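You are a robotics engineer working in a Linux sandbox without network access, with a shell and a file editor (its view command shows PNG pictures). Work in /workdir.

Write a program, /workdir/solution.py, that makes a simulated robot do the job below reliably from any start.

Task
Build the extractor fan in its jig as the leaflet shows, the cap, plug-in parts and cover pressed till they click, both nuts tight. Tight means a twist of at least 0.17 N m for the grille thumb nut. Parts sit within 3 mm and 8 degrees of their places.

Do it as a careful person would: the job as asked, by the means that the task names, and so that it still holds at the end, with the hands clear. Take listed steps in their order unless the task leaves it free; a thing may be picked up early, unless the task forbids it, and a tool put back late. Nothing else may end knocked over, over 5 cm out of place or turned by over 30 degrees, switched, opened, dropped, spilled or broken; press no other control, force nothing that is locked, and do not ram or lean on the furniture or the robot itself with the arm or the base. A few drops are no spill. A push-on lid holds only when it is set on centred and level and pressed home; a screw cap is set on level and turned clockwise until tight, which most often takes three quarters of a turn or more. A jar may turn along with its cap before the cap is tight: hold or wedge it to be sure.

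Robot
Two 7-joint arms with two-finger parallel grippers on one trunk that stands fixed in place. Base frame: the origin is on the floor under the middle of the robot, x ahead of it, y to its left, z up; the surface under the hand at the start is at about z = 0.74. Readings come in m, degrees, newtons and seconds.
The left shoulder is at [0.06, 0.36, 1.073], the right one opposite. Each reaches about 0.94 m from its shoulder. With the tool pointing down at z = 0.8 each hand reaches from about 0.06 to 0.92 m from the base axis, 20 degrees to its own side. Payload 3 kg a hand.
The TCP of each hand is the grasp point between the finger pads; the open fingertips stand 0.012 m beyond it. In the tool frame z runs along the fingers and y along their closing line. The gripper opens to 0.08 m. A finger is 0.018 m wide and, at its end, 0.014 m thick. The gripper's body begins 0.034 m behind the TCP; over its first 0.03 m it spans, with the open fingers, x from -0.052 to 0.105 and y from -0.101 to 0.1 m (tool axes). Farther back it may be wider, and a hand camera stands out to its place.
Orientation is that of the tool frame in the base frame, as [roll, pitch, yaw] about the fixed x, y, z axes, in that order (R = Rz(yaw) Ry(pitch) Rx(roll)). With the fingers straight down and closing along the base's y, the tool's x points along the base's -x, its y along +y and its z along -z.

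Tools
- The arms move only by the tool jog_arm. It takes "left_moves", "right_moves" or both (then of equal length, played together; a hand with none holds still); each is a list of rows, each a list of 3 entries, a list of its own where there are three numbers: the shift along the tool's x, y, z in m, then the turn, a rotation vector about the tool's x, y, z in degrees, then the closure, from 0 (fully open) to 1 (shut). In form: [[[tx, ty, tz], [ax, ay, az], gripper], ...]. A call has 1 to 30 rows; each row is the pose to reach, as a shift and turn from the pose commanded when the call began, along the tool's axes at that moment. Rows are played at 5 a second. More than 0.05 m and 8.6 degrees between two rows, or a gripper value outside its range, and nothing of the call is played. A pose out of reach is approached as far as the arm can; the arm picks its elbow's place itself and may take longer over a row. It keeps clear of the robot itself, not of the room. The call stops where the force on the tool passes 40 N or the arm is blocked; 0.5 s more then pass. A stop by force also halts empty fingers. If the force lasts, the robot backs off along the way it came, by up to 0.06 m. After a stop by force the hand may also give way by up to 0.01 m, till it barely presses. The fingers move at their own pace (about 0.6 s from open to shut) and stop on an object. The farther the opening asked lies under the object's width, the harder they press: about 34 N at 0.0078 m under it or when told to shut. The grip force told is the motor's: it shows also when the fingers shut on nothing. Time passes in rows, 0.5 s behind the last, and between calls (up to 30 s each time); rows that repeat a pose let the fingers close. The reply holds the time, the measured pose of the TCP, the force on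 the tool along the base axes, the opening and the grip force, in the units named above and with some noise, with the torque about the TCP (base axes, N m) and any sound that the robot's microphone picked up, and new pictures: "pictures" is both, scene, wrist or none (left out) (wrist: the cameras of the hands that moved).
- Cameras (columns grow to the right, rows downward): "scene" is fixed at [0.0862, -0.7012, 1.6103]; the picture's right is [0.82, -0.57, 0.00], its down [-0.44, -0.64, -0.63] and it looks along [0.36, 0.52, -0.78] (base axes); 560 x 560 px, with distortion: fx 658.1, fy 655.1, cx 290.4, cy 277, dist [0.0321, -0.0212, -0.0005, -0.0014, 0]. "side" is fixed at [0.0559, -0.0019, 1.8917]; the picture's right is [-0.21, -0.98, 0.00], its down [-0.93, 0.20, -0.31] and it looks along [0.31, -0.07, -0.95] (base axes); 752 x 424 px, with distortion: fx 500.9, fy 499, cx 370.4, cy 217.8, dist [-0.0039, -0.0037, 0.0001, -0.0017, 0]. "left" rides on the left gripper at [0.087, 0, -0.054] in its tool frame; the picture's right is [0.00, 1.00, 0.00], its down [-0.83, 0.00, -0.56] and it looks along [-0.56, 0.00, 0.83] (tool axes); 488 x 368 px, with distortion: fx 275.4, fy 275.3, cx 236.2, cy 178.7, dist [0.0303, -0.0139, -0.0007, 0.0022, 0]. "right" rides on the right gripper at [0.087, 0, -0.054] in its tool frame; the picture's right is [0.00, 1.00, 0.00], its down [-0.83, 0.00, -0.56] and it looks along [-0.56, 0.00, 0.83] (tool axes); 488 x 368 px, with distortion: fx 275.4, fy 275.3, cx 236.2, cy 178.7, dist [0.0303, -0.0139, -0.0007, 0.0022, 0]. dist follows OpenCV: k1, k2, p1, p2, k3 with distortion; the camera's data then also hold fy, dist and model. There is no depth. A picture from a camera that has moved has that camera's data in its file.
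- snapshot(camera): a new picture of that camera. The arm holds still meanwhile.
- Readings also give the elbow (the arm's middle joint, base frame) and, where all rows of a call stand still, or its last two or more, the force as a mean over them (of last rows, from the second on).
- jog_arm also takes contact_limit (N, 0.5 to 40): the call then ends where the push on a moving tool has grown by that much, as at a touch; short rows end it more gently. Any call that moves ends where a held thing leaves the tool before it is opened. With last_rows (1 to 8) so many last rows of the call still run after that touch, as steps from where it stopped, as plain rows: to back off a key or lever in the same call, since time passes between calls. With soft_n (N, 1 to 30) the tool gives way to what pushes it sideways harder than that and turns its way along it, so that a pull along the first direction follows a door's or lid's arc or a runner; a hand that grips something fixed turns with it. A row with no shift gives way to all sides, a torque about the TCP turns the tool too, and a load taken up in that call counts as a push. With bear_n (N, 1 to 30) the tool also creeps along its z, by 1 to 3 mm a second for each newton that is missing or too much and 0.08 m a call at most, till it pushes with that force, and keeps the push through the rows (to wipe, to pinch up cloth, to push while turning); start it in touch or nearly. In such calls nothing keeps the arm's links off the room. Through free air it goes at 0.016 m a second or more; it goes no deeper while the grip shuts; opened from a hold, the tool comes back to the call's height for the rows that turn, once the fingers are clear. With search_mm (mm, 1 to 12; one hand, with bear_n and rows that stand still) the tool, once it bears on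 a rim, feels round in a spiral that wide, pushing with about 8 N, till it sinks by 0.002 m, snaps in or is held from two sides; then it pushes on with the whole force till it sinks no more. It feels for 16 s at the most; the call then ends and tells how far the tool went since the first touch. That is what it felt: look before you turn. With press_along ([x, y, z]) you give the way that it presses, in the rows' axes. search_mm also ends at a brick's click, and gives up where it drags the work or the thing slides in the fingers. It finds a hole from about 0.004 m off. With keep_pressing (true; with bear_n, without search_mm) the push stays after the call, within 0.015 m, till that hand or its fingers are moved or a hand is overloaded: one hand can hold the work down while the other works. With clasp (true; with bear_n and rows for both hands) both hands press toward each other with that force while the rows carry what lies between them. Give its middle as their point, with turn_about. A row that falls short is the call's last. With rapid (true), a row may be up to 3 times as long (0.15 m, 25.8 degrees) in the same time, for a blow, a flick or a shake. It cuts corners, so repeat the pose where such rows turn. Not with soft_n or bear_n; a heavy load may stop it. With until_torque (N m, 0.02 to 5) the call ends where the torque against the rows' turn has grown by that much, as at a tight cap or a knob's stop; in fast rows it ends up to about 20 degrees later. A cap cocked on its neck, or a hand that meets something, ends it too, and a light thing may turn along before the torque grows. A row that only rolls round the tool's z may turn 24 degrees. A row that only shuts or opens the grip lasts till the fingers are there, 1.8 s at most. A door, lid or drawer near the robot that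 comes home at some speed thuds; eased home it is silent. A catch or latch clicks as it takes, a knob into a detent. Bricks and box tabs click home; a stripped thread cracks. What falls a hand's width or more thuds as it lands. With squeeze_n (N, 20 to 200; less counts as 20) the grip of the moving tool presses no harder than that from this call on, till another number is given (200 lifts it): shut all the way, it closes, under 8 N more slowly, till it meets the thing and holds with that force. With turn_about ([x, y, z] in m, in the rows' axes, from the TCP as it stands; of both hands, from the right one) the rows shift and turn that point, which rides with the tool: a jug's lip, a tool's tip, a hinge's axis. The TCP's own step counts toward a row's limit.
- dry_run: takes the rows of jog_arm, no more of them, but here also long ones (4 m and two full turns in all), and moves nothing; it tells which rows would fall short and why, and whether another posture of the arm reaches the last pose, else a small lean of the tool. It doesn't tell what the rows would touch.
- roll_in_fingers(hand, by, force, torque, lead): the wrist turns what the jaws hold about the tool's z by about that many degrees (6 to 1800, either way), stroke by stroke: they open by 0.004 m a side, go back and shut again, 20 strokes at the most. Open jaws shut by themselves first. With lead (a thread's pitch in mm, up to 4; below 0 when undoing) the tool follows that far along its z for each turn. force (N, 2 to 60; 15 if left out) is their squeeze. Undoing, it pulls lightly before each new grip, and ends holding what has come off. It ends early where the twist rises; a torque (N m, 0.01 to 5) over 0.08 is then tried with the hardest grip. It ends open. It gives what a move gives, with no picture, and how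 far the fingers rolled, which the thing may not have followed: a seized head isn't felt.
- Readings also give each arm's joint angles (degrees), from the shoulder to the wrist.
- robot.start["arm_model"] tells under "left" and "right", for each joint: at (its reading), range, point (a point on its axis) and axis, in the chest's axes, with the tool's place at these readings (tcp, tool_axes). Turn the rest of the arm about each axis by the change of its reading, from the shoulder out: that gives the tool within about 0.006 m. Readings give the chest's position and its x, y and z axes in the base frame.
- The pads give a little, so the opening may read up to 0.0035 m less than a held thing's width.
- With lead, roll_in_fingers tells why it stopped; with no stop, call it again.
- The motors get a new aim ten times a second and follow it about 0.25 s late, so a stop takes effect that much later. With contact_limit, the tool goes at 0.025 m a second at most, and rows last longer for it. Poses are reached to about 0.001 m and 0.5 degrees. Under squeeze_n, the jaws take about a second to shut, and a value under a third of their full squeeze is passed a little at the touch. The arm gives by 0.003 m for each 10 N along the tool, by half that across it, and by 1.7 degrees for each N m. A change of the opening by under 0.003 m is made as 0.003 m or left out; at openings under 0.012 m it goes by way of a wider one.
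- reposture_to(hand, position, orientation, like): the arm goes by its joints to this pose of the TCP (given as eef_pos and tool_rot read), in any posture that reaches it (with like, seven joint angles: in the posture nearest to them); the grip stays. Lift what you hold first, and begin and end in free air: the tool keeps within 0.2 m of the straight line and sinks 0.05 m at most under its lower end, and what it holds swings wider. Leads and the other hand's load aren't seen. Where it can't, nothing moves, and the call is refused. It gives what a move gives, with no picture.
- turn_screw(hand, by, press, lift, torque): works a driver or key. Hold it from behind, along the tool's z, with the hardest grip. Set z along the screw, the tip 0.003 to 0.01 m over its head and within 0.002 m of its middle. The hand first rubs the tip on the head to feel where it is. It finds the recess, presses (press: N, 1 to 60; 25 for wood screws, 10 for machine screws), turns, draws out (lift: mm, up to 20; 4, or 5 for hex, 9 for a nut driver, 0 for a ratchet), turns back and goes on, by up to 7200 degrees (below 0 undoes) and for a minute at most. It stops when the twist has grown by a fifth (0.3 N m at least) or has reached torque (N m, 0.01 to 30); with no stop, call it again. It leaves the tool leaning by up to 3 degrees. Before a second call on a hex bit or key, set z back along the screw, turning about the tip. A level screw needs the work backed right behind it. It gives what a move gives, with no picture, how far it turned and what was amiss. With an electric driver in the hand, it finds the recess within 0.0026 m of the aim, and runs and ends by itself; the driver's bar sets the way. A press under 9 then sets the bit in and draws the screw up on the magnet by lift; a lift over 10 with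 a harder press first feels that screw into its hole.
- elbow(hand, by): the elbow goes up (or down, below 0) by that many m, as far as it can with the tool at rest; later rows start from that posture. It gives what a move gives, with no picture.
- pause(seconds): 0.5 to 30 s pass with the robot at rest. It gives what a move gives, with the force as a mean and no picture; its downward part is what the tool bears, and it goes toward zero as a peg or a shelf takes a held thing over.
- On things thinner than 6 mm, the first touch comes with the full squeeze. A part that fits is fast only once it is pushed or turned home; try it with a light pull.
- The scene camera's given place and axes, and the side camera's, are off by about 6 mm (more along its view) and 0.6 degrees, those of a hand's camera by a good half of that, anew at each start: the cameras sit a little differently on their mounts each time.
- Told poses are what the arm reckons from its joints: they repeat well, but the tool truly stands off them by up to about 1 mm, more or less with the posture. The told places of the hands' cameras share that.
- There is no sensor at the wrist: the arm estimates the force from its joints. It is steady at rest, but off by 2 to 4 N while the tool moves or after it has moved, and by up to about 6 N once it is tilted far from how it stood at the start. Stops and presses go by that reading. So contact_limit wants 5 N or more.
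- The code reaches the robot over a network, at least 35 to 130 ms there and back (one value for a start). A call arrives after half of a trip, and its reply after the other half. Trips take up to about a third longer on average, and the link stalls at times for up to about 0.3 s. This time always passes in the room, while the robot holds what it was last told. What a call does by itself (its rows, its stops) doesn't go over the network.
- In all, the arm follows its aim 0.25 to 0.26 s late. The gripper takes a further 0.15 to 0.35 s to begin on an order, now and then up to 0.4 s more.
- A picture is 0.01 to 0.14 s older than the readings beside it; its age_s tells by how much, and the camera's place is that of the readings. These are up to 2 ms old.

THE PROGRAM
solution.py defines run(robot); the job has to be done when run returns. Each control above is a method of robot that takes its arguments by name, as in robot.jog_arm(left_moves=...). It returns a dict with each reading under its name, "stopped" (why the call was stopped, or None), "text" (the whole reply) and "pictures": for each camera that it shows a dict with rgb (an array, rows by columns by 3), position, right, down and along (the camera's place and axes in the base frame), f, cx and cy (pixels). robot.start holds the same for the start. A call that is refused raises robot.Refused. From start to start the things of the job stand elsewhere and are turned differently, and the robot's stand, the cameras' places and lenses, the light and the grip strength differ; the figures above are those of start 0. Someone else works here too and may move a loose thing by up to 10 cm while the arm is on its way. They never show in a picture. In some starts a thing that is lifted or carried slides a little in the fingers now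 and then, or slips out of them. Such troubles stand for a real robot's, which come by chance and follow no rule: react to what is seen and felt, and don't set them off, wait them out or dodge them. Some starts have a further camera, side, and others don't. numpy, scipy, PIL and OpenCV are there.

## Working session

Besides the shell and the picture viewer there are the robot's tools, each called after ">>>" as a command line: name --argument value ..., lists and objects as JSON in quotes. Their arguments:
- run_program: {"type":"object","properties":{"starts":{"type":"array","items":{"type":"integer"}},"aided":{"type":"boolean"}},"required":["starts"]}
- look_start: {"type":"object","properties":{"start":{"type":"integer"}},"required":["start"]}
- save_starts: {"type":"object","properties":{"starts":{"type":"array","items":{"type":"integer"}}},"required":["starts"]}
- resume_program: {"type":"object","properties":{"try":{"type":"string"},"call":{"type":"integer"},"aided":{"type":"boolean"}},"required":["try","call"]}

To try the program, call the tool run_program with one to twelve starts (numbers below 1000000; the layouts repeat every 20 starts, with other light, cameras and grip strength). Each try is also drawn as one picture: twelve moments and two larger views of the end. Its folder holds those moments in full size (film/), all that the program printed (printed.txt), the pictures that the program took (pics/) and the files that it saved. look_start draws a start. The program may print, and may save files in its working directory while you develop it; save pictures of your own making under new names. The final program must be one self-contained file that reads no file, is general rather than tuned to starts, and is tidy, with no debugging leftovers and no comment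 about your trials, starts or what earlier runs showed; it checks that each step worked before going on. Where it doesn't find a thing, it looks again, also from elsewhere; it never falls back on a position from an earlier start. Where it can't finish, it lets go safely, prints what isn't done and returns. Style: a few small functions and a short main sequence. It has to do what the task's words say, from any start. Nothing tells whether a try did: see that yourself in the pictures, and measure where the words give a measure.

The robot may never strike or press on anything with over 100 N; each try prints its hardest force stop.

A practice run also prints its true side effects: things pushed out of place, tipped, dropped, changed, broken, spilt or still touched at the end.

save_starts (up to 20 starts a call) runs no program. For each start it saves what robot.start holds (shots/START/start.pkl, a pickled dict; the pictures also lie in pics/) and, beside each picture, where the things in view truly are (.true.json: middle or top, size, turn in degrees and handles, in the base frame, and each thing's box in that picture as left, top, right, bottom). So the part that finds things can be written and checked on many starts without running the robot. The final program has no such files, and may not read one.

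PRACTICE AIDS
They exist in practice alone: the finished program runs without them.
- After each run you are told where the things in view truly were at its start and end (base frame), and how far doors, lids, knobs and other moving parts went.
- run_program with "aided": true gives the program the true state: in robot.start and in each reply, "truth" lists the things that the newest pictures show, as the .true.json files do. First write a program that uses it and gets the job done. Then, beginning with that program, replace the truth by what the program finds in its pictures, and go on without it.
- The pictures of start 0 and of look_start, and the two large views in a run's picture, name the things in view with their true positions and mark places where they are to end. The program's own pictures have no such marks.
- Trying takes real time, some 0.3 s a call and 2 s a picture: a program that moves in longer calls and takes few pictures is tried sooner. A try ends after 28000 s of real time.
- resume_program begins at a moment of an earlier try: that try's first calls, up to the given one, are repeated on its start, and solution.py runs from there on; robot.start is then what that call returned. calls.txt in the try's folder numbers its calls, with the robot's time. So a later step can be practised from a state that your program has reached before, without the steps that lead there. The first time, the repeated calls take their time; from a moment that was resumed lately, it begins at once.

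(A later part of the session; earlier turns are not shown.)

```bash
cd /workdir && cat src/c_vision.py src/d_search.py
```

```text
# ---------------------------------------------------------------- pictures

class View:
    """A picture from a hand camera, with the hand's pose at that moment."""

    def __init__(self, picture, arm):
        self.arm, self.tool, self.fingers = arm, arm.pose, fingers(arm.width)
        self.told = shift(*picture["position"])
        self.told[:3, :3] = Rotation.from_matrix(np.c_[picture["right"], picture["down"], picture["along"]]).as_matrix()
        self.focal = np.array([picture["f"], picture.get("fy", picture["f"])])
        self.centre = np.array([picture["cx"], picture["cy"]])
        self.distortion = picture.get("dist", [0] * 5)
        self.image = cv2.GaussianBlur(picture["rgb"].astype("f4"), (0, 0), 0.7)
        self.size = np.array(self.image.shape[1::-1])

    @property
    def camera(self):
        return self.told @ self.arm.mount

    def project(self, local):
        """Pixels of points given in the camera's own frame."""
        x, y = np.moveaxis(local[..., :2] / np.maximum(local[..., 2:], 0.01), -1, 0)
        k1, k2, p1, p2, k3 = self.distortion
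        r = np.minimum(x * x + y * y, 1.5)
        gain = 1 + r * (k1 + r * (k2 + r * k3)) + 2 * (p1 * np.clip(y, -1, 1) + p2 * np.clip(x, -1, 1))
        return self.centre + self.focal * np.stack([x * gain + p2 * r, y * gain + p1 * r], -1)

    def pixels(self, points):
        return self.project(carry(inv(self.camera), points))

    def mask(self, T, shapes, corner=(0, 0), size=None):
        """The pixels that the shapes cover, in the whole picture or in a window of it."""
        mask = np.zeros((self.size if size is None else size)[::-1], "u1")
        for shape in shapes:
            outline = np.clip(self.pixels(carry(T, shape.points)) - corner, -9999, 9999)
            cv2.fillConvexPoly(mask, cv2.convexHull(np.int32(outline * 16)), 1, shift=4)
        return mask > 0

    def sample(self, image, points):
        """Values of an image of this view at a grid of places; NaN outside the picture."""
        at = self.pixels(points).astype("f4")
        return cv2.remap(image, at[..., 0], at[..., 1], cv2.INTER_LINEAR, borderValue=(np.nan,) * 4)

    def features(self):
        """Per pixel: how surely it isn't teal table, its log red and blue tint, its log brightness."""
        r, g, b = np.moveaxis(self.image, 2, 0)
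        teal = (g - r > 0.15 * g + 3) & (np.abs(b - 0.88 * g) < 0.15 * g)
        red, blue, green = (np.median(v[teal]) for v in (r / (g + 1), b / (g + 1), g))
        around = cv2.medianBlur(g.astype("u1"), 31)
        sign = np.max([r - g * (1 + red) / 2 + 3, np.abs(b - g * blue) - 0.14 * g - 3, np.minimum(0.45 * around, 0.33 * green) - g], 0)
        low, high = cv2.erode(sign, np.ones((5, 5))), cv2.dilate(sign, np.ones((5, 5)))
        sign -= (low < 0) * np.maximum(0.4 * high + 0.6 * low, 0)  # puts a blurred edge back in its place
        solid = np.clip(0.5 + sign / (4 + 0.08 * g), 0, 1)
        out = np.dstack([solid, np.log((r + 4) / (g + 4)), np.log((b + 4) / (g + 4)), np.log((g + 4) / green)])
        out[self.mask(self.tool, self.fingers)] = np.nan
        return out.astype("f4")


def outline_marks(view, bodies):
    """Points along the visible outlines of bodies, each a (pose in the camera's frame, shapes).

    A row holds the body's number, the point in the body's frame, the outward normal in the
    picture, the tone and a weight, by which small pieces count too. A later body hides an earlier one.
    """
    pieces = []
    for number, (T, shapes) in enumerate(bodies):
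        for shape in shapes:
            local = carry(T, shape.points)
            if not np.ptp(shape.points[:, 2]) and local[0] @ T[:3, 2] * shape.facing > 0:
                continue
            depth = np.maximum(local[:, 2], 0.01)
            flat = local[:, :2] / depth[:, None] * view.focal
            hull = cv2.convexHull(flat.astype("f4"), returnPoints=False)[:, 0]
            sides = np.roll(flat[hull], -1, 0) - flat[hull]
            lengths = norm(sides, axis=1) + 1e-9
            normals = sides[:, ::-1] * [1, -1] / lengths[:, None]
            pieces.append(((number, shape.layer), shape, hull, flat[hull], sides, lengths, normals, depth))
    rows = [np.zeros((0, 8))]
    for piece in pieces:
        rank, shape, hull, corners, sides, lengths, normals, depth = piece
        if shape.tone is UNSEEN:
            continue
        run = np.r_[0, np.cumsum(lengths)]
        along = np.arange(1.5, run[-1], max(3.0, run[-1] / 400))
        side = np.searchsorted(run, along) - 1
        t = (along - run[side]) / lengths[side]
        at = corners[side] + t[:, None] * sides[side]
        shown = (np.abs(at + view.centre - view.size / 2) < view.size / 2 - 8).all(1)
        for other in pieces:
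            if other is not piece and other[0] >= rank:
                shown &= (at @ other[6].T - (other[3] * other[6]).sum(1)).max(1) > 2
        a, b = hull[side], np.roll(hull, -1)[side]
        t = (t * depth[a] / (t * depth[a] + (1 - t) * depth[b]))[:, None]
        points = shape.points[a] * (1 - t) + shape.points[b] * t
        each = np.ones_like(t)
        rows.append(np.c_[each * rank[0], points, normals[side], each * shape.tone, each * 25 / max(shown.sum(), 25)][shown])
    return np.concatenate(rows)


def mark_pixels(view, bodies, marks):
    T = np.array([T for T, _ in bodies])[marks[:, 0].astype(int)]
    return view.project(np.einsum("nij,nj->ni", T[:, :3, :3], marks[:, 1:4]) + T[:, :3, 3])


def nearest_edges(view, at, marks, reach):
    """For each mark, the pixel of the best edge within reach along its normal, and a weight."""
    if not len(marks):
        return at, np.zeros(0)
    normals, tone = marks[:, 4:6], marks[:, 6:7]
    steps = np.arange(-reach - 1, reach + 1.1, 0.5)
    profile = 0
    for k in (-1, 0, 1):
        line = (at + k * normals[:, ::-1] * [1, -1])[:, None] + steps[:, None] * normals[:, None]
        profile += cv2.remap(view.image, line.astype("f4"), None, cv2.INTER_CUBIC, borderMode=cv2.BORDER_REPLICATE) / 3
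    drop = profile[:, :-2] - profile[:, 2:]
    drop = np.where(tone == DIFFERS, np.sqrt((drop ** 2).mean(2)), tone * drop[..., 1:].mean(2))
    before, here, after, steps = drop[:, :-2], drop[:, 1:-1], drop[:, 2:], steps[2:-2]
    peaks = here * ((here >= before) & (here > after))
    best = np.arange(len(at)), np.argmax(peaks * np.exp(-0.5 * (steps / reach) ** 2), 1)
    bend = np.minimum(before[best] - 2 * here[best] + after[best], -1e-6)
    offset = steps[best[1]] + np.clip(0.25 * (before[best] - after[best]) / bend, -0.25, 0.25)
    return at + offset[:, None] * normals, np.clip((peaks[best] - 1.5) / 5, 0, 1)


def fit_outlines(scenes, spread, reaches=(8, 5, 3, 2, 2)):
    """Finds the x, near zero within its spread, at which scenes(x) lie best on the pictures' edges.

    scenes(x) gives (view, bodies) pairs. Returns x and each body's share of outline on an edge.
    """
    spread = np.array(spread, float)
    free = np.diag(spread)[spread > 0]
    x = np.zeros(len(spread))
    for reach in reaches:
        found = []
        for view, bodies in scenes(x):
            marks = outline_marks(view, bodies)
            found.append((marks, *nearest_edges(view, mark_pixels(view, bodies, marks), marks, reach)))

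        def misses(x):
            return np.concatenate([((mark_pixels(view, bodies, marks) - edges) * marks[:, 4:6]).sum(1)
                                   for (view, bodies), (marks, edges, _) in zip(scenes(x), found)])

        strength, miss = np.concatenate([f[2] for f in found]), misses(x)
        slope = np.stack([(misses(x + 0.01 * f) - miss) / 0.01 for f in free], 1)
        step = np.zeros(len(free))
        for scale in np.geomspace(reach, max(0.5, reach / 5), 8):
            weighted = slope.T * strength / (1 + ((miss + slope @ step) / scale) ** 2) ** 2
            step = -np.linalg.solve(weighted @ slope + np.eye(len(free)), weighted @ miss + x[spread > 0] / spread[spread > 0])
        x += step @ free
    hit = (np.abs(misses(x)) < 1.2) & (strength > 0.2)
    owner, weight = np.concatenate([f[0] for f in found])[:, [0, 7]].T
    return x, [weight[hit & (owner == k)].sum() / max(10, weight[owner == k].sum()) for k in range(len(bodies))]


def best_fit(scenes, spread, starts):
    """The best of the first body's outline fits from several starts. The first start wins close calls."""
    fits = []
    for start in starts:
        x, hits = fit_outlines(lambda x: scenes(start + x), spread, (4, 3, 2, 2))
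        fits.append((hits[0] - 0.1 * bool(fits), start + x, hits[0]))
    return max(fits, key=lambda fit: fit[0])[1:]


def seen_from(view, bodies, mount=np.zeros(6)):
    """The scene of a view: the bodies, given in the base frame, and the fingers before them."""
    back = inv(view.camera @ nudged(np.eye(4), mount))
    return view, [(back @ T, shapes) for T, shapes in [*bodies, (view.tool, view.fingers)]]


# ---------------------------------------------------------------- finding things

CELL = 2 * MM
GRID = np.stack(np.meshgrid(np.arange(0, 1.3, CELL), np.arange(-0.9, 0.9, CELL)), -1)


def cells(points):
    """Column and row in the maps of the table."""
    return (np.asarray(points)[..., :2] - GRID[0, 0]) / CELL


def value_at(maps, points):
    column, row = np.clip(cells(points).round().astype(int), 0, np.array(GRID.shape[1::-1]) - 1).T
    return maps[..., row, column]


def paint(canvas, points, value):
    cv2.fillConvexPoly(canvas, cv2.convexHull(np.int32(cells(points) * 16)), value, shift=4)
    return canvas


def grown(image, radius):
    return cv2.dilate(image, cv2.getStructuringElement(cv2.MORPH_ELLIPSE, (2 * round(radius) + 1,) * 2))


def level_maps(views, images, height):
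    """The images as they show the level at that height, from above."""
    points = np.dstack([GRID, np.full(GRID.shape[:2], height)])
    return np.array([view.sample(image, points) for view, image in zip(views, images)])


def spot_housing(views):
    """The rough pose of the housing, by matching its pattern of light and dark from above."""
    maps = level_maps(views, [view.features()[..., 3] for view in views], TABLE + PLATE)
    light = np.nansum(np.clip(maps, -1, 1), 0) / np.maximum(np.isfinite(maps).sum(0), 1)
    light = cv2.resize(light.astype("f4"), None, fx=0.5, fy=0.5, interpolation=cv2.INTER_AREA)
    matches = []
    for yaw in range(0, 360, 4):
        pattern = np.zeros((140, 140), "f4")
        for shape in HOUSING[:-2]:
            paint(pattern, carry(pose([*GRID[0, 0] + 69.5 * CELL, 0], yaw=yaw), shape.points), max(shape.tone, 0))
        pattern = cv2.resize(pattern, (70, 70), interpolation=cv2.INTER_AREA)
        _, score, _, corner = cv2.minMaxLoc(cv2.matchTemplate(light, pattern - pattern.mean(), cv2.TM_CCORR))
        matches.append((score, yaw, corner))
    _, yaw, corner = max(matches)
    return pose([*GRID[0, 0] + (2 * np.array(corner) + 69.5) * CELL, TABLE + PLATE], yaw=yaw)


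def carve(views, features, height):
    """Maps of where every view sees something at that height, and of the table's extent."""
    maps = level_maps(views, [f[..., 0] for f in features], height)
    count = np.isfinite(maps).sum(0)
    lowest = np.sort(np.nan_to_num(maps, nan=1), 0)
    solid = np.where(count > 3, (lowest[0] + lowest[1]) / 2, lowest[0]) > 0.5
    _, labels, stats, _ = cv2.connectedComponentsWithStats(cv2.erode(np.uint8(~solid), np.ones((5, 5))))
    table = paint(np.zeros(solid.shape, "u1"), GRID[labels == 1 + np.argmax(stats[1:, 4])], 1) > 0
    return solid & (count > 1) & (grown(np.uint8(~table), 5) == 0), table


def patches(solid):
    """The places covered by each connected patch of a map, the largest first."""
    solid = cv2.morphologyEx(np.uint8(solid), cv2.MORPH_OPEN, np.ones((3, 3)))
    _, labels, stats, _ = cv2.connectedComponentsWithStats(solid)
    return [GRID[labels == k] for k in 1 + np.argsort(-stats[1:, 4])]


def spot_leaflet(edge):
    """The leaflet's pose, from the longest straight line among places at the near edges of things."""
    def densest(values, width):
        low = np.sort(values)
        low = low[np.argmax(np.searchsorted(low, low + width) - np.arange(len(low)))]
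        return (values >= low) & (values < low + width)

    fronts = []
    for yaw in np.arange(-60, 60, 0.25):
        local = edge @ pose(yaw=yaw)[:2, :2]
        line = local[densest(local[:, 0], 4 * MM)]
        fronts.append((yaw, line[densest(line[:, 1], 0.43)]))
    yaw, front = max(fronts, key=lambda f: len(f[1]))
    if len(front) < 80:
        raise Setback("the leaflet was not made out")
    return pose(yaw=yaw) @ shift(front[:, 0].min(), (front[:, 1].min() + front[:, 1].max()) / 2, TABLE)


def tint_miss(colour, light, own_colour, own_light):
    deeper = np.clip(colour @ own_colour / (own_colour @ own_colour), 1, 2)  # colours are deeper from near by
    errors = np.abs([*colour - deeper * own_colour, (light - own_light) * (norm(own_colour) < 0.5)])
    return norm(np.maximum(errors - [0.15, 0.15, 0.4], 0) * [1, 1, 0.3])


def likeness(thing, views, features):
    """How well a thing's silhouette and tint agree with the views: about 1 at best."""
    inner, outer = [np.zeros((0, 4))], [np.zeros(0)]
    for view, feature in zip(views, features):
        at = view.pixels(carry(thing.pose, thing.kind.points))
        low, high = np.clip([at.min(0) - 8, at.max(0) + 9], 0, view.size).astype(int)
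        if (high - low > 12).all():
            window = feature[low[1]:high[1], low[0]:high[0]]
            inside = view.mask(*thing.body, low, high - low)
            band = (grown(np.uint8(inside), 4) > 0) & ~inside
            inner.append(window[inside & np.isfinite(window[..., 0])])
            outer.append(window[band & np.isfinite(window[..., 0]), 0])
    inner, outer = np.concatenate(inner), np.concatenate(outer)
    if inner[:, 0].sum() < 20:
        return -1
    solid = inner[inner[:, 0] >= inner[:, 0].mean() - 1e-6, 1:]
    light = np.median(solid[:, 2])
    colour = np.median(solid[solid[:, 2] >= light, :2], 0)
    miss = min(tint_miss(colour, light, tint[:2], tint[2]) for tint in np.atleast_2d(thing.kind.tint))
    return inner[:, 0].mean() - outer.sum() / max(len(outer), 20) - miss


def settled(thing, views, features):
    """The thing shifted and turned to where it is most like the views, and that likeness."""
    def trial(x):
        return moved(thing, [x[0], x[1], 0, 0, 0, x[2] * thing.directed])

    steps = np.r_[np.diag([4 * MM, 4 * MM, 8]), np.zeros((1, 3))]
    best = minimize(lambda x: -likeness(trial(x), views, features), np.zeros(3), method="Nelder-Mead",
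                    options={"initial_simplex": steps, "maxfev": 50})
    return trial(best.x), -best.fun


def guesses(kind, pitch, spot, step):
    """Things of that kind that rest at the spot with that pitch, turned by steps."""
    turns = range(0, 180 if kind.period else 360 if pitch == 90 else 1, step)
    return [resting(kind, pose(pitch=pitch, yaw=yaw), spot) for yaw in turns]


def best_guess(kind, pitch, spot, views, features):
    """The likeliest thing of that kind and pitch near the spot, and its likeness."""
    things = guesses(kind, pitch, spot, 5 if kind in (GRILLE, COVER) else 15)
    score, thing = max(((likeness(thing, views, features), thing) for thing in things), key=lambda r: r[0])
    return settled(thing, views, features) if score > 0.15 else (thing, score)


def name_parts(found, wanted, views, features, doubts):
    """Matches the patches to the wanted kinds. Returns the parts and the patches left over.

    A kind counts for less at a place where it is among the doubts.
    """
    things, scores = {}, np.zeros((len(found), len(wanted)))
    for (k, patch), kind in product(enumerate(found), set(wanted)):
        columns = [other is kind for other in wanted]
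        trust = 0.5 ** sum(doubt.kind is kind and norm(doubt.middle[:2] - patch.mean(0)) < 0.02 for doubt in doubts)
        for rank, pitch in enumerate(kind.rests[:2]):
            if 0.2 < len(patch) * CELL ** 2 / np.prod(np.ptp(carry(pose(pitch=pitch), kind.points), axis=0)[:2]) < 2.5:
                thing, score = best_guess(kind, pitch, patch.mean(0), views, features)
                score = trust * (score - 0.3 - rank * (0.05 if kind.lettered else 0.12))
                if score > scores[k, columns].max():
                    things[k, kind], scores[k, columns] = thing, score
    pairs = {k: wanted[n] for k, n in zip(*linear_sum_assignment(-scores ** 2)) if scores[k, n]}
    return [things[pair] for pair in pairs.items()], [patch for k, patch in enumerate(found) if k not in pairs]


def lettering(view, thing):
    """The contrast of the writing on a thing's top face: under 1 where there is only the picture's grain."""
    a, b, height = thing.kind.size
    x, y = np.meshgrid(np.linspace(-0.3, 0.3, 24) * a, np.linspace(-0.33, 0.33, 24) * b)
    face = view.sample(view.image, carry(thing.pose, np.dstack([x, y, 0 * x + height])))[..., :2].mean(2)
    return 4 * (face - face.mean(0) - face.mean(1, keepdims=True) + face.mean()).std() / np.sqrt(face.mean() + 40)
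```

```bash
cd /workdir && cat src/e_arm.py src/f_room.py src/g_looking.py
```

```text
# ---------------------------------------------------------------- the arms

class Arm:
    def __init__(self, robot, side):
        self.robot, self.side, self.reply = robot, side, robot.start
        self.sign = 1 if side == "left" else -1
        self.shoulder = np.add(robot.start["chest position"], robot.start["arm_model"][side]["point"][1])
        self.home = tool((0.45, 0.54 * self.sign, TABLE + 0.36))
        self.mount = np.eye(4)  # corrects the told pose of its camera
        self.aim, self.opening = self.pose, self.width  # as last commanded
        self.held = None  # a Thing, posed in the tool's frame
        self.pitch = 0  # of the hand when it took that
        self.clicked = False

    @property
    def pose(self):
        return pose(self.reply[f"{self.side}_eef_pos"], *self.reply[f"{self.side}_tool_rot"])

    @property
    def width(self):
        return self.reply[f"{self.side}_width"]

    @property
    def joints(self):
        return self.reply[f"{self.side}_joint angles"]

    @property
    def points(self):
        load = [carry(self.held.pose, self.held.kind.points)] if self.held else []
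        return np.concatenate([hand_points(max(self.width, self.opening)), *load])

    def twist(self, T, near=0):
        """About how far the last joint stands from the middle of its range at that pose."""
        return near + wrap(yaw_of(T) - heading(T[:3, 3] - self.shoulder) + 45 * self.sign - near)

    def ease(self, T):
        """1 if the pose is well within the arm's reach and the wrist's range, under 0 if outside."""
        span = carry(inv(T), self.shoulder) + [0, 0, 0.207]
        reach = np.hypot(span[2], norm(span[:2]) - 0.088)
        return min(1, (0.712 - reach) / 0.07, (reach - 0.24) / 0.1, (155 - abs(self.twist(T))) / 35)

    @property
    def tangled(self):
        """True if the elbow or the wrist has wandered far from its usual posture."""
        return abs(self.joints[2]) > 50 or (abs(self.joints[4]) > 90 and self.joints[5] < 0)

    def path(self, goal, step=0.045, turn=8, start=None):
        """Poses on the way to the goal. They swing round the shoulder and keep the wrist in its range."""
        start = self.aim if start is None else start
        near = np.clip(self.sign * (self.joints[4] + self.joints[6] + 45), -25, 25)
        a, b = start[:3, 3] - self.shoulder, goal[:3, 3] - self.shoulder
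        swing, spin = heading(b) - heading(a), wrap(yaw_of(goal) - yaw_of(start))
        if abs(spin) > 15 or abs(swing) > 20:
            spin = swing + self.twist(goal) - self.twist(start, near)
        lean = rotation_vector(pose(yaw=-spin) @ goal @ inv(start))
        outward = carry(pose(yaw=-swing), b) - a
        length = np.hypot(norm(outward), np.radians(swing) * max(norm(a[:2]), norm(b[:2])))
        count = int(max(length / step, (abs(spin) + norm(lean)) / turn)) + 1
        poses = []
        for t in np.arange(1, count + 1) / count:
            poses.append(pose(yaw=t * spin) @ nudged(start, np.r_[0, 0, 0, t * lean]))
            poses[-1][:3, 3] = self.shoulder + carry(pose(yaw=t * swing), a + t * outward)
        return poses

    def crossing(self, start, goal, step=0.045, turn=8):
        """Poses on the way across the table. A leaning hand is righted to turn, or its wrist may wind into a dead end."""
        turning = abs(wrap(yaw_of(goal) - yaw_of(start))) > 20
        poses = [start]
        for T in [tool(end[:3, 3], yaw_of(end)) for end in (start, goal) if turning] + [goal]:
            poses += self.path(T, step, turn, poses[-1])
        return poses[1:]

    def rows(self, poses):
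        """The poses as the robot takes them. Their rotation vectors run on beyond a half turn."""
        rows, turn = [], np.zeros(3)
        for T in inv(self.aim) @ np.array(poses):
            short = rotation_vector(T)
            turn = min(short, short * (1 - 360 / (norm(short) + 1e-9)), key=lambda v: norm(v - turn))
            rows.append([T[:3, 3].round(6).tolist(), turn.round(4).tolist(), float(np.clip(1 - self.opening / 0.08, 0, 1))])
        return {f"{self.side}_moves": rows}

    def reaches(self, goals):
        """Asks the robot whether the hand gets to each goal in turn, by way of points over them."""
        poses = [raised(self.aim, TABLE + 0.14)]
        for goal in goals:
            over = raised(goal, TABLE + 0.14)
            poses += [*self.crossing(poses[-1], over, 0.15, 60), goal, over]
        try:
            return "every row is in reach" in self.robot.dry_run(**self.rows(poses))["text"]
        except self.robot.Refused:
            return False

    def untangle(self):
        """Rises as far as it can, and goes home by its joints, into the posture that it had at the start."""
        self.aim = self.pose
        self.play(self.path(raised(self.aim, self.home[2, 3])))
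        with suppress(self.robot.Refused):
            self.take_in(self.robot.reposture_to(hand=self.side, position=self.home[:3, 3].tolist(), orientation=[180, 0, 180],
                                                 like=list(self.robot.start[f"{self.side}_joint angles"])))
        self.aim = self.pose

    def take_in(self, reply):
        """Keeps a reply's readings. True if its call ran to the end."""
        self.reply = reply
        self.clicked |= any(line.startswith("heard") and "snap" in line for line in reply["text"].splitlines())
        if "now the measured one" in reply["text"]:
            self.aim = self.pose
        if self.held and (self.width < 0.5 * min(self.held.kind.grip[1] * MM, *self.held.kind.size) or "left the tool" in reply["text"]):
            name, self.held = self.held.kind.name, None
            raise Setback(f"the {name} slipped out of the fingers")
        return not reply["stopped"]

    def play(self, poses, **options):
        for k in range(0, len(poses), 20):
            reply = self.robot.jog_arm(**self.rows(poses[k:k + 20]), **options)
            self.aim = poses[k:k + 20][-1]
            if not self.take_in(reply):
                return False
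        return True

    def go(self, goal, step=0.045):
        self.follow(self.path(goal, step))

    def follow(self, poses):
        """Moves through free air. Any gap between aim and hand that has crept in is worked off."""
        goal = poses[-1]
        if not self.play(poses):
            self.aim = self.pose
            raise Setback(f"the {self.side} hand was stopped on its way")
        miss = np.r_[(self.pose - goal)[:3, 3], rotation_vector(self.pose @ inv(goal))]
        self.aim = nudged(goal, miss * (0.25 if norm(miss[:3]) < 2 * MM and norm(miss[3:]) < 1.5 else 1))
        if norm(miss[:3]) > 0.02 or norm(miss[3:]) > 6:
            raise Setback(f"the {self.side} hand fell short")

    def level_aim(self):
        """After a touch or a push, the command lies at the hand's height."""
        self.aim = shift(z=(self.pose - self.aim)[2, 3]) @ self.aim

    def feel(self, goal, step=0.004):
        """Moves slowly down to the goal. True if it touched something on the way."""
        touched = not self.play(self.path(goal, step), contact_limit=6)
        if touched:
            self.level_aim()
        return touched

    def stay(self, rows, **options):
        return self.play([self.aim] * rows, **options)

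    def bear(self, force):
        """Pushes down with that force until the hand sinks no more."""
        for _ in range(5):
            before = self.pose[2, 3]
            self.stay(8, bear_n=force)
            if before - self.pose[2, 3] < 0.5 * MM:
                break

    def search(self, force):
        """Feels round for the hole on whose rim the held part stands, and pushes it in."""
        self.stay(3, bear_n=force, search_mm=4)
        self.ease_off()
        self.aim = self.pose

    def ease_off(self):
        self.stay(8, bear_n=1)
        self.level_aim()

    def shove(self):
        """Pushes down slowly, up to the arm's own force stop."""
        self.ease_off()
        self.play(self.path(shift(z=-0.02) @ self.aim, 0.002))

    def set_fingers(self, opening):
        self.opening = opening
        self.stay(3)

    def view(self):
        self.stay(1, pictures="wrist")
        return View(self.reply["pictures"][self.side], self)


# ---------------------------------------------------------------- what is known of the room

MARGINS = MM * np.array([3, 6, 10, 16])

HOVER = 0.045  # from so far over a grasp the hand has a near look

# An arm, the hand's pose at the table, its opening there, any poses that it must reach next, and what else speaks for it.
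Plan = namedtuple("Plan", "arm at opening then bonus", defaults=[(), 0])


def carried_turn(plan):
    """How far the wrist would turn with a part in the hand."""
    ends = [plan.arm.aim] if plan.arm.held else plan.then
    return np.ptp([plan.arm.twist(T) for T in (plan.at, *ends)])


class Room:
    def __init__(self, robot):
        self.arms = [Arm(robot, "right"), Arm(robot, "left")]
        self.housing = self.leaflet = self.extent = None
        self.loose, self.clutter = [], []
        self.doubts, self.tried = [], []  # Things that a near look did not bear out; Plans that came to nothing
        self.fitted = []  # Things, posed in the housing's frame
        self.offsets = cycle((0, 0.04, -0.04, 0.08))  # of the places from which the table is looked over

    def fan(self, T):
        """The bodies of the fan as far as it is built, with its housing at T."""
        parts = [(T @ thing.pose, unseen(thing.kind.shapes) if thing.pose[2, 3] < 0 else thing.kind.shapes) for thing in self.fitted]
        return [(T, HOUSING), *parts, (T, STUD_TIPS)]

    def fixtures(self):
        return [(self.housing, JIG), *self.fan(self.housing), (self.leaflet, LEAFLET)]

    def features(self, view, *things):
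        """The view's features where neither jig nor leaflet fill it, and where those things should be."""
        features = view.features()
        fixed, spared = (np.any([view.mask(*body) for body in bodies], 0) for bodies in (self.fixtures(), [thing.body for thing in things]))
        features[fixed & ~spared] = np.nan
        return features

    def relief(self, without=None):
        """The height of what stands at each place of the table's map; zero where it is bare."""
        if self.leaflet is None:
            return np.full(GRID.shape[:2], TABLE + 0.27, "f4")
        bodies = self.fixtures() + [thing.body for thing in self.loose if thing is not without]
        solids = [carry(T, shape.points) for T, shapes in bodies for shape in shapes] + self.clutter
        relief = np.zeros(GRID.shape[:2], "f4")
        for points in sorted(solids, key=lambda p: p[:, 2].max()):
            paint(relief, points, points[:, 2].max())
        return relief

    def space(self, relief):
        """How much room there is round each place: the table's edge wants most, low things least."""
        return CELL * np.minimum.reduce([cv2.distanceTransform(np.uint8(free), cv2.DIST_L2, 5) + lead / CELL for free, lead in (
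            (relief == 0, 0.03), (relief < TABLE + 0.05, 0), (self.extent, -0.03))])

    def judge(self, without=None, sweep=(0, 0, 0)):
        """A function that rates plans by the arm's ease and by the room left to the hand, all along
        its sweep, and to its camera's view. It gives 0 for a plan that won't do."""
        relief = self.relief(without)
        steps = np.linspace((0, 0), sweep[:2], int(norm(sweep) / 0.004) + 1) / CELL
        relief = np.max([np.roll(relief, -step.round().astype(int), (1, 0)) for step in steps], 0)
        floors = np.array([np.maximum(grown(relief, margin / CELL) + margin, TABLE + 0.5 * MM) for margin in MARGINS])

        def rate(plan):
            ease = min(plan.arm.ease(T) for T in (plan.at, *plan.then))
            if ease <= 0 or any(plan.arm is old.arm and alike(plan.at, old.at) for old in self.tried):
                return 0
            line_of_sight = np.linspace(plan.at[:3, 3], carry(plan.at, LENS) + [0, 0, HOVER], 16)[3:]
            room = np.mean(overlap(floors, np.r_[carry(plan.at, hand_points(round(plan.opening, 3))), line_of_sight]) < 0)
            return room and min(ease, room) + 0.1 * (ease + room)

        return rate

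    def choose(self, plans, without=None, sweep=(0, 0, 0)):
        """The best of the plans that the robot says it can reach, if any will do. Short turns are preferred."""
        rated = [(rating + plan.bonus - carried_turn(plan) / 1500, plan) for rating, plan in zip(map(self.judge(without, sweep), plans), plans) if rating]
        for _, plan in sorted(rated, key=lambda r: -r[0])[:30]:
            self.make_way(plan.arm)
            if plan.arm.tangled and not plan.arm.held:
                self.park(plan.arm)
            if plan.arm.reaches([plan.at, *plan.then]):
                return plan
        return None

    def free_spots(self, arm, count=60):
        """Places on the table with much room round them, within the arm's reach and not far from its hand."""
        spots = GRID[::12, ::12].reshape(-1, 2)
        far = norm(spots - arm.shoulder[:2], axis=1)
        worth = np.minimum(value_at(self.space(self.relief()), spots), 0.13) - 0.15 * norm(spots - arm.pose[:2, 3], axis=1)
        return spots[np.argsort(-worth + (far < 0.45) + (far > 0.66))[:count]]

    def route(self, arm, goal):
        """Takes the hand up, over all that lies between, and down to the goal."""
        floor = np.maximum(grown(self.relief(), MARGINS[-1] / CELL), TABLE + 0.025) + 0.02
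        points = arm.points
        height = max(T[2, 3] + overlap(floor, carry(T, points)) for T in [arm.aim, *arm.crossing(arm.aim, goal, 0.01, 5)])
        if height > arm.aim[2, 3]:
            arm.go(raised(arm.aim, height))
        arm.follow(arm.crossing(arm.aim, raised(goal, height)))
        if height > goal[2, 3]:
            arm.go(goal)

    def park(self, arm):
        """Takes the hand home, and there eases the arm's posture if need be."""
        if not alike(arm.pose, arm.home):
            with suppress(Setback):
                self.route(arm, arm.home)
            if not alike(arm.pose, arm.home) or arm.tangled or abs(arm.joints[2]) > 25:
                arm.untangle()

    def make_way(self, arm):
        self.park(self.arms[arm is self.arms[0]])

    def travel(self, arm, goal):
        self.make_way(arm)
        self.route(arm, goal)


def overlap(floor, points):
    """How far the points must rise to clear a map of heights, or each of several."""
    return (value_at(floor, points) - points[:, 2]).max(-1)


# ---------------------------------------------------------------- looking

def look_over(room):
    """Views of the table from all round, each time from other places."""
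    views, offset = [], next(room.offsets)
    for arm in room.arms:
        for x, y, yaw in ((0.6, 0.15, 0), (0.36, 0.1, 0), (0.36, 0.38, 0), (0.56, 0.46, 90), (0.78, 0.38, 179), (0.78, 0.1, 179)):
            room.travel(arm, tool((x, arm.sign * (y + offset), TABLE + 0.41), -arm.sign * yaw, 18) @ shift(*-LENS))
            views.append(arm.view())
    return views


def look_round_housing(room, arm):
    """Near views of the housing, from the sides where the hand has room."""
    views = []
    for distance, yaw, pitch in ((0.22, 170, 30), (0.2, 135, 0), (0.2, 90, -15), (0.2, 45, 0), (0.2, 0, 0), (0.2, -50, 0)):
        T = tool(room.housing[:3, 3], -arm.sign * yaw, pitch) @ shift(*-LENS - distance * np.array([-0.56, 0, 0.83]))
        if room.choose([Plan(arm, T, 0.08)]):
            room.travel(arm, T)
            views.append(arm.view())
    return views


def calibrate(room, arm, views):
    """Fits the housing's pose and the mount of the arm's camera to all its views at once."""
    views = [view for view in views if view.arm is arm]
    x, hits = fit_outlines(lambda x: [seen_from(view, [(nudged(room.housing, x), HOUSING)], x[6:]) for view in views],
                           [0.004, 0.004, 0, 0, 0, 2, 0.003, 0.003, 0.007, 0.3, 0.3, 0.3], (14, 10, 7, 5, 3, 2, 2))
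    if hits[0] < 0.6:
        raise Setback("the housing was not made out")
    room.housing, arm.mount = nudged(room.housing, x), arm.mount @ nudged(np.eye(4), x[6:])


def footprints(room, views):
    """Maps the table's extent and the leaflet. Returns the other patches that stand on the table."""
    solid, room.extent = carve(views, [view.features() for view in views], TABLE + 9 * MM)
    covered = np.zeros(solid.shape, "u1")
    for shape in JIG:
        paint(covered, carry(room.housing, shape.points), 1)
    room.leaflet = spot_leaflet(GRID[solid & ~np.roll(solid, 1, 1) & (grown(covered, 3) == 0)])
    paint(covered, carry(room.leaflet, box(400, 420, 0, x=200)), 1)
    return patches(solid & (grown(covered, 3) == 0))


def take_stock(room, views):
    """Names what lies on the table; whatever else stands there is kept clear of."""
    wanted = [kind for kind, _ in STEPS[len(room.fitted):]]
    found = footprints(room, views)
    room.loose, others = name_parts(found, wanted, views, [room.features(view) for view in views], room.doubts)
    room.clutter = [np.c_[patch, np.full(len(patch), TABLE + 0.03)] for patch in others if len(patch) > 40]


def survey(room):
    take_stock(room, look_over(room))


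def first_survey(room):
    views = look_over(room)
    room.housing = spot_housing(views)
    for arm in room.arms:
        calibrate(room, arm, views)
    footprints(room, views)
    for arm in room.arms[::-1]:
        calibrate(room, arm, views + look_round_housing(room, arm))
    take_stock(room, views)


def outlined(guess, view, features):
    """How strongly the view bears a guess out once its outlines are fitted, and the guess as fitted."""
    starts = 3 * MM * np.r_[np.zeros((1, 6)), np.eye(6)[:2], -np.eye(6)[:2]]
    x, hits = best_fit(lambda x: [seen_from(view, [moved(guess, x).body])], [0.001, 0.001, 0, 0, 0, 3 * guess.directed], starts)
    thing = moved(guess, x)
    pieces = outline_marks(*seen_from(view, [thing.body]))[:, 7].sum() / 25
    return (hits - 0.55) * max(pieces, 1) + max(likeness(thing, [view], [features]), 0.15) / 2, thing


def sight(room, arm, thing):
    """Measures a thing on the table from near by, and checks what it is and which way up it rests. Returns the view."""
    view, kind = arm.view(), thing.kind
    features = room.features(view, thing)
    near, score = settled(thing, [view], [features])
    fits = [outlined(guess, view, features) for guess in (thing, near)]
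    if score < 0.65 or not kind.period:
        others = [guess for other in [kind, *LOOKALIKES.get(kind, [])] for pitch in other.rests
                  for guess in guesses(other, pitch, thing.middle, 30)]
        others += [settled(guess, [view], [features])[0] for guess in others]
        fits += [(score - 0.1, guess) for score, guess in (outlined(guess, view, features) for guess in others)]
    score, best = max(fits, key=lambda fit: fit[0])
    if score < -0.05 or best.kind is not kind:
        room.doubts.append(thing)
        raise Setback(f"the {kind.name} is not where it was")
    thing.pose = best.pose
    return view


def measure_held(arm, view, spread, starts):
    """Fits the pose of the part between the fingers, from several shifts and turns along the tool's axes."""
    held = arm.held
    x, _ = best_fit(lambda x: [seen_from(view, [(view.tool @ nudged(np.eye(4), x) @ held.pose, held.kind.shapes)])],
                    [*spread, 0, 0, 2 * bool(held.kind.period)], np.array(starts))
    held.pose = nudged(np.eye(4), x) @ held.pose


def measure_grip(arm):
    """Measures how the part sits between the fingers while it still stands on the table."""
    measure_held(arm, arm.view(), [0.001, 0.0003, 0], [(x * MM, 0, 0, 0, 0, 0) for x in (0, 3, -3, 6, -6)])


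def measure_over_seat(room, arm):
    """Measures the part in the fingers and the housing under it in one picture. A part may have slid down, the grille also turned."""
    view, turns = arm.view(), arm.held.kind is GRILLE
    starts = product((0, 3, 6, -3), sorted(range(-12, 13), key=abs) if turns else [0])
    measure_held(arm, view, [0.001 * turns, 0.0002, 0.002], [(0, 0, z * MM, 0, 0, yaw) for z, yaw in starts])
    part = view.tool @ arm.held.pose, unseen(arm.held.kind.shapes)
    x, _ = fit_outlines(lambda x: [seen_from(view, [*room.fan(nudged(room.housing, x)), part])], [0.001, 0.001, 0, 0, 0, 0.5])
    room.housing = nudged(room.housing, x)
```

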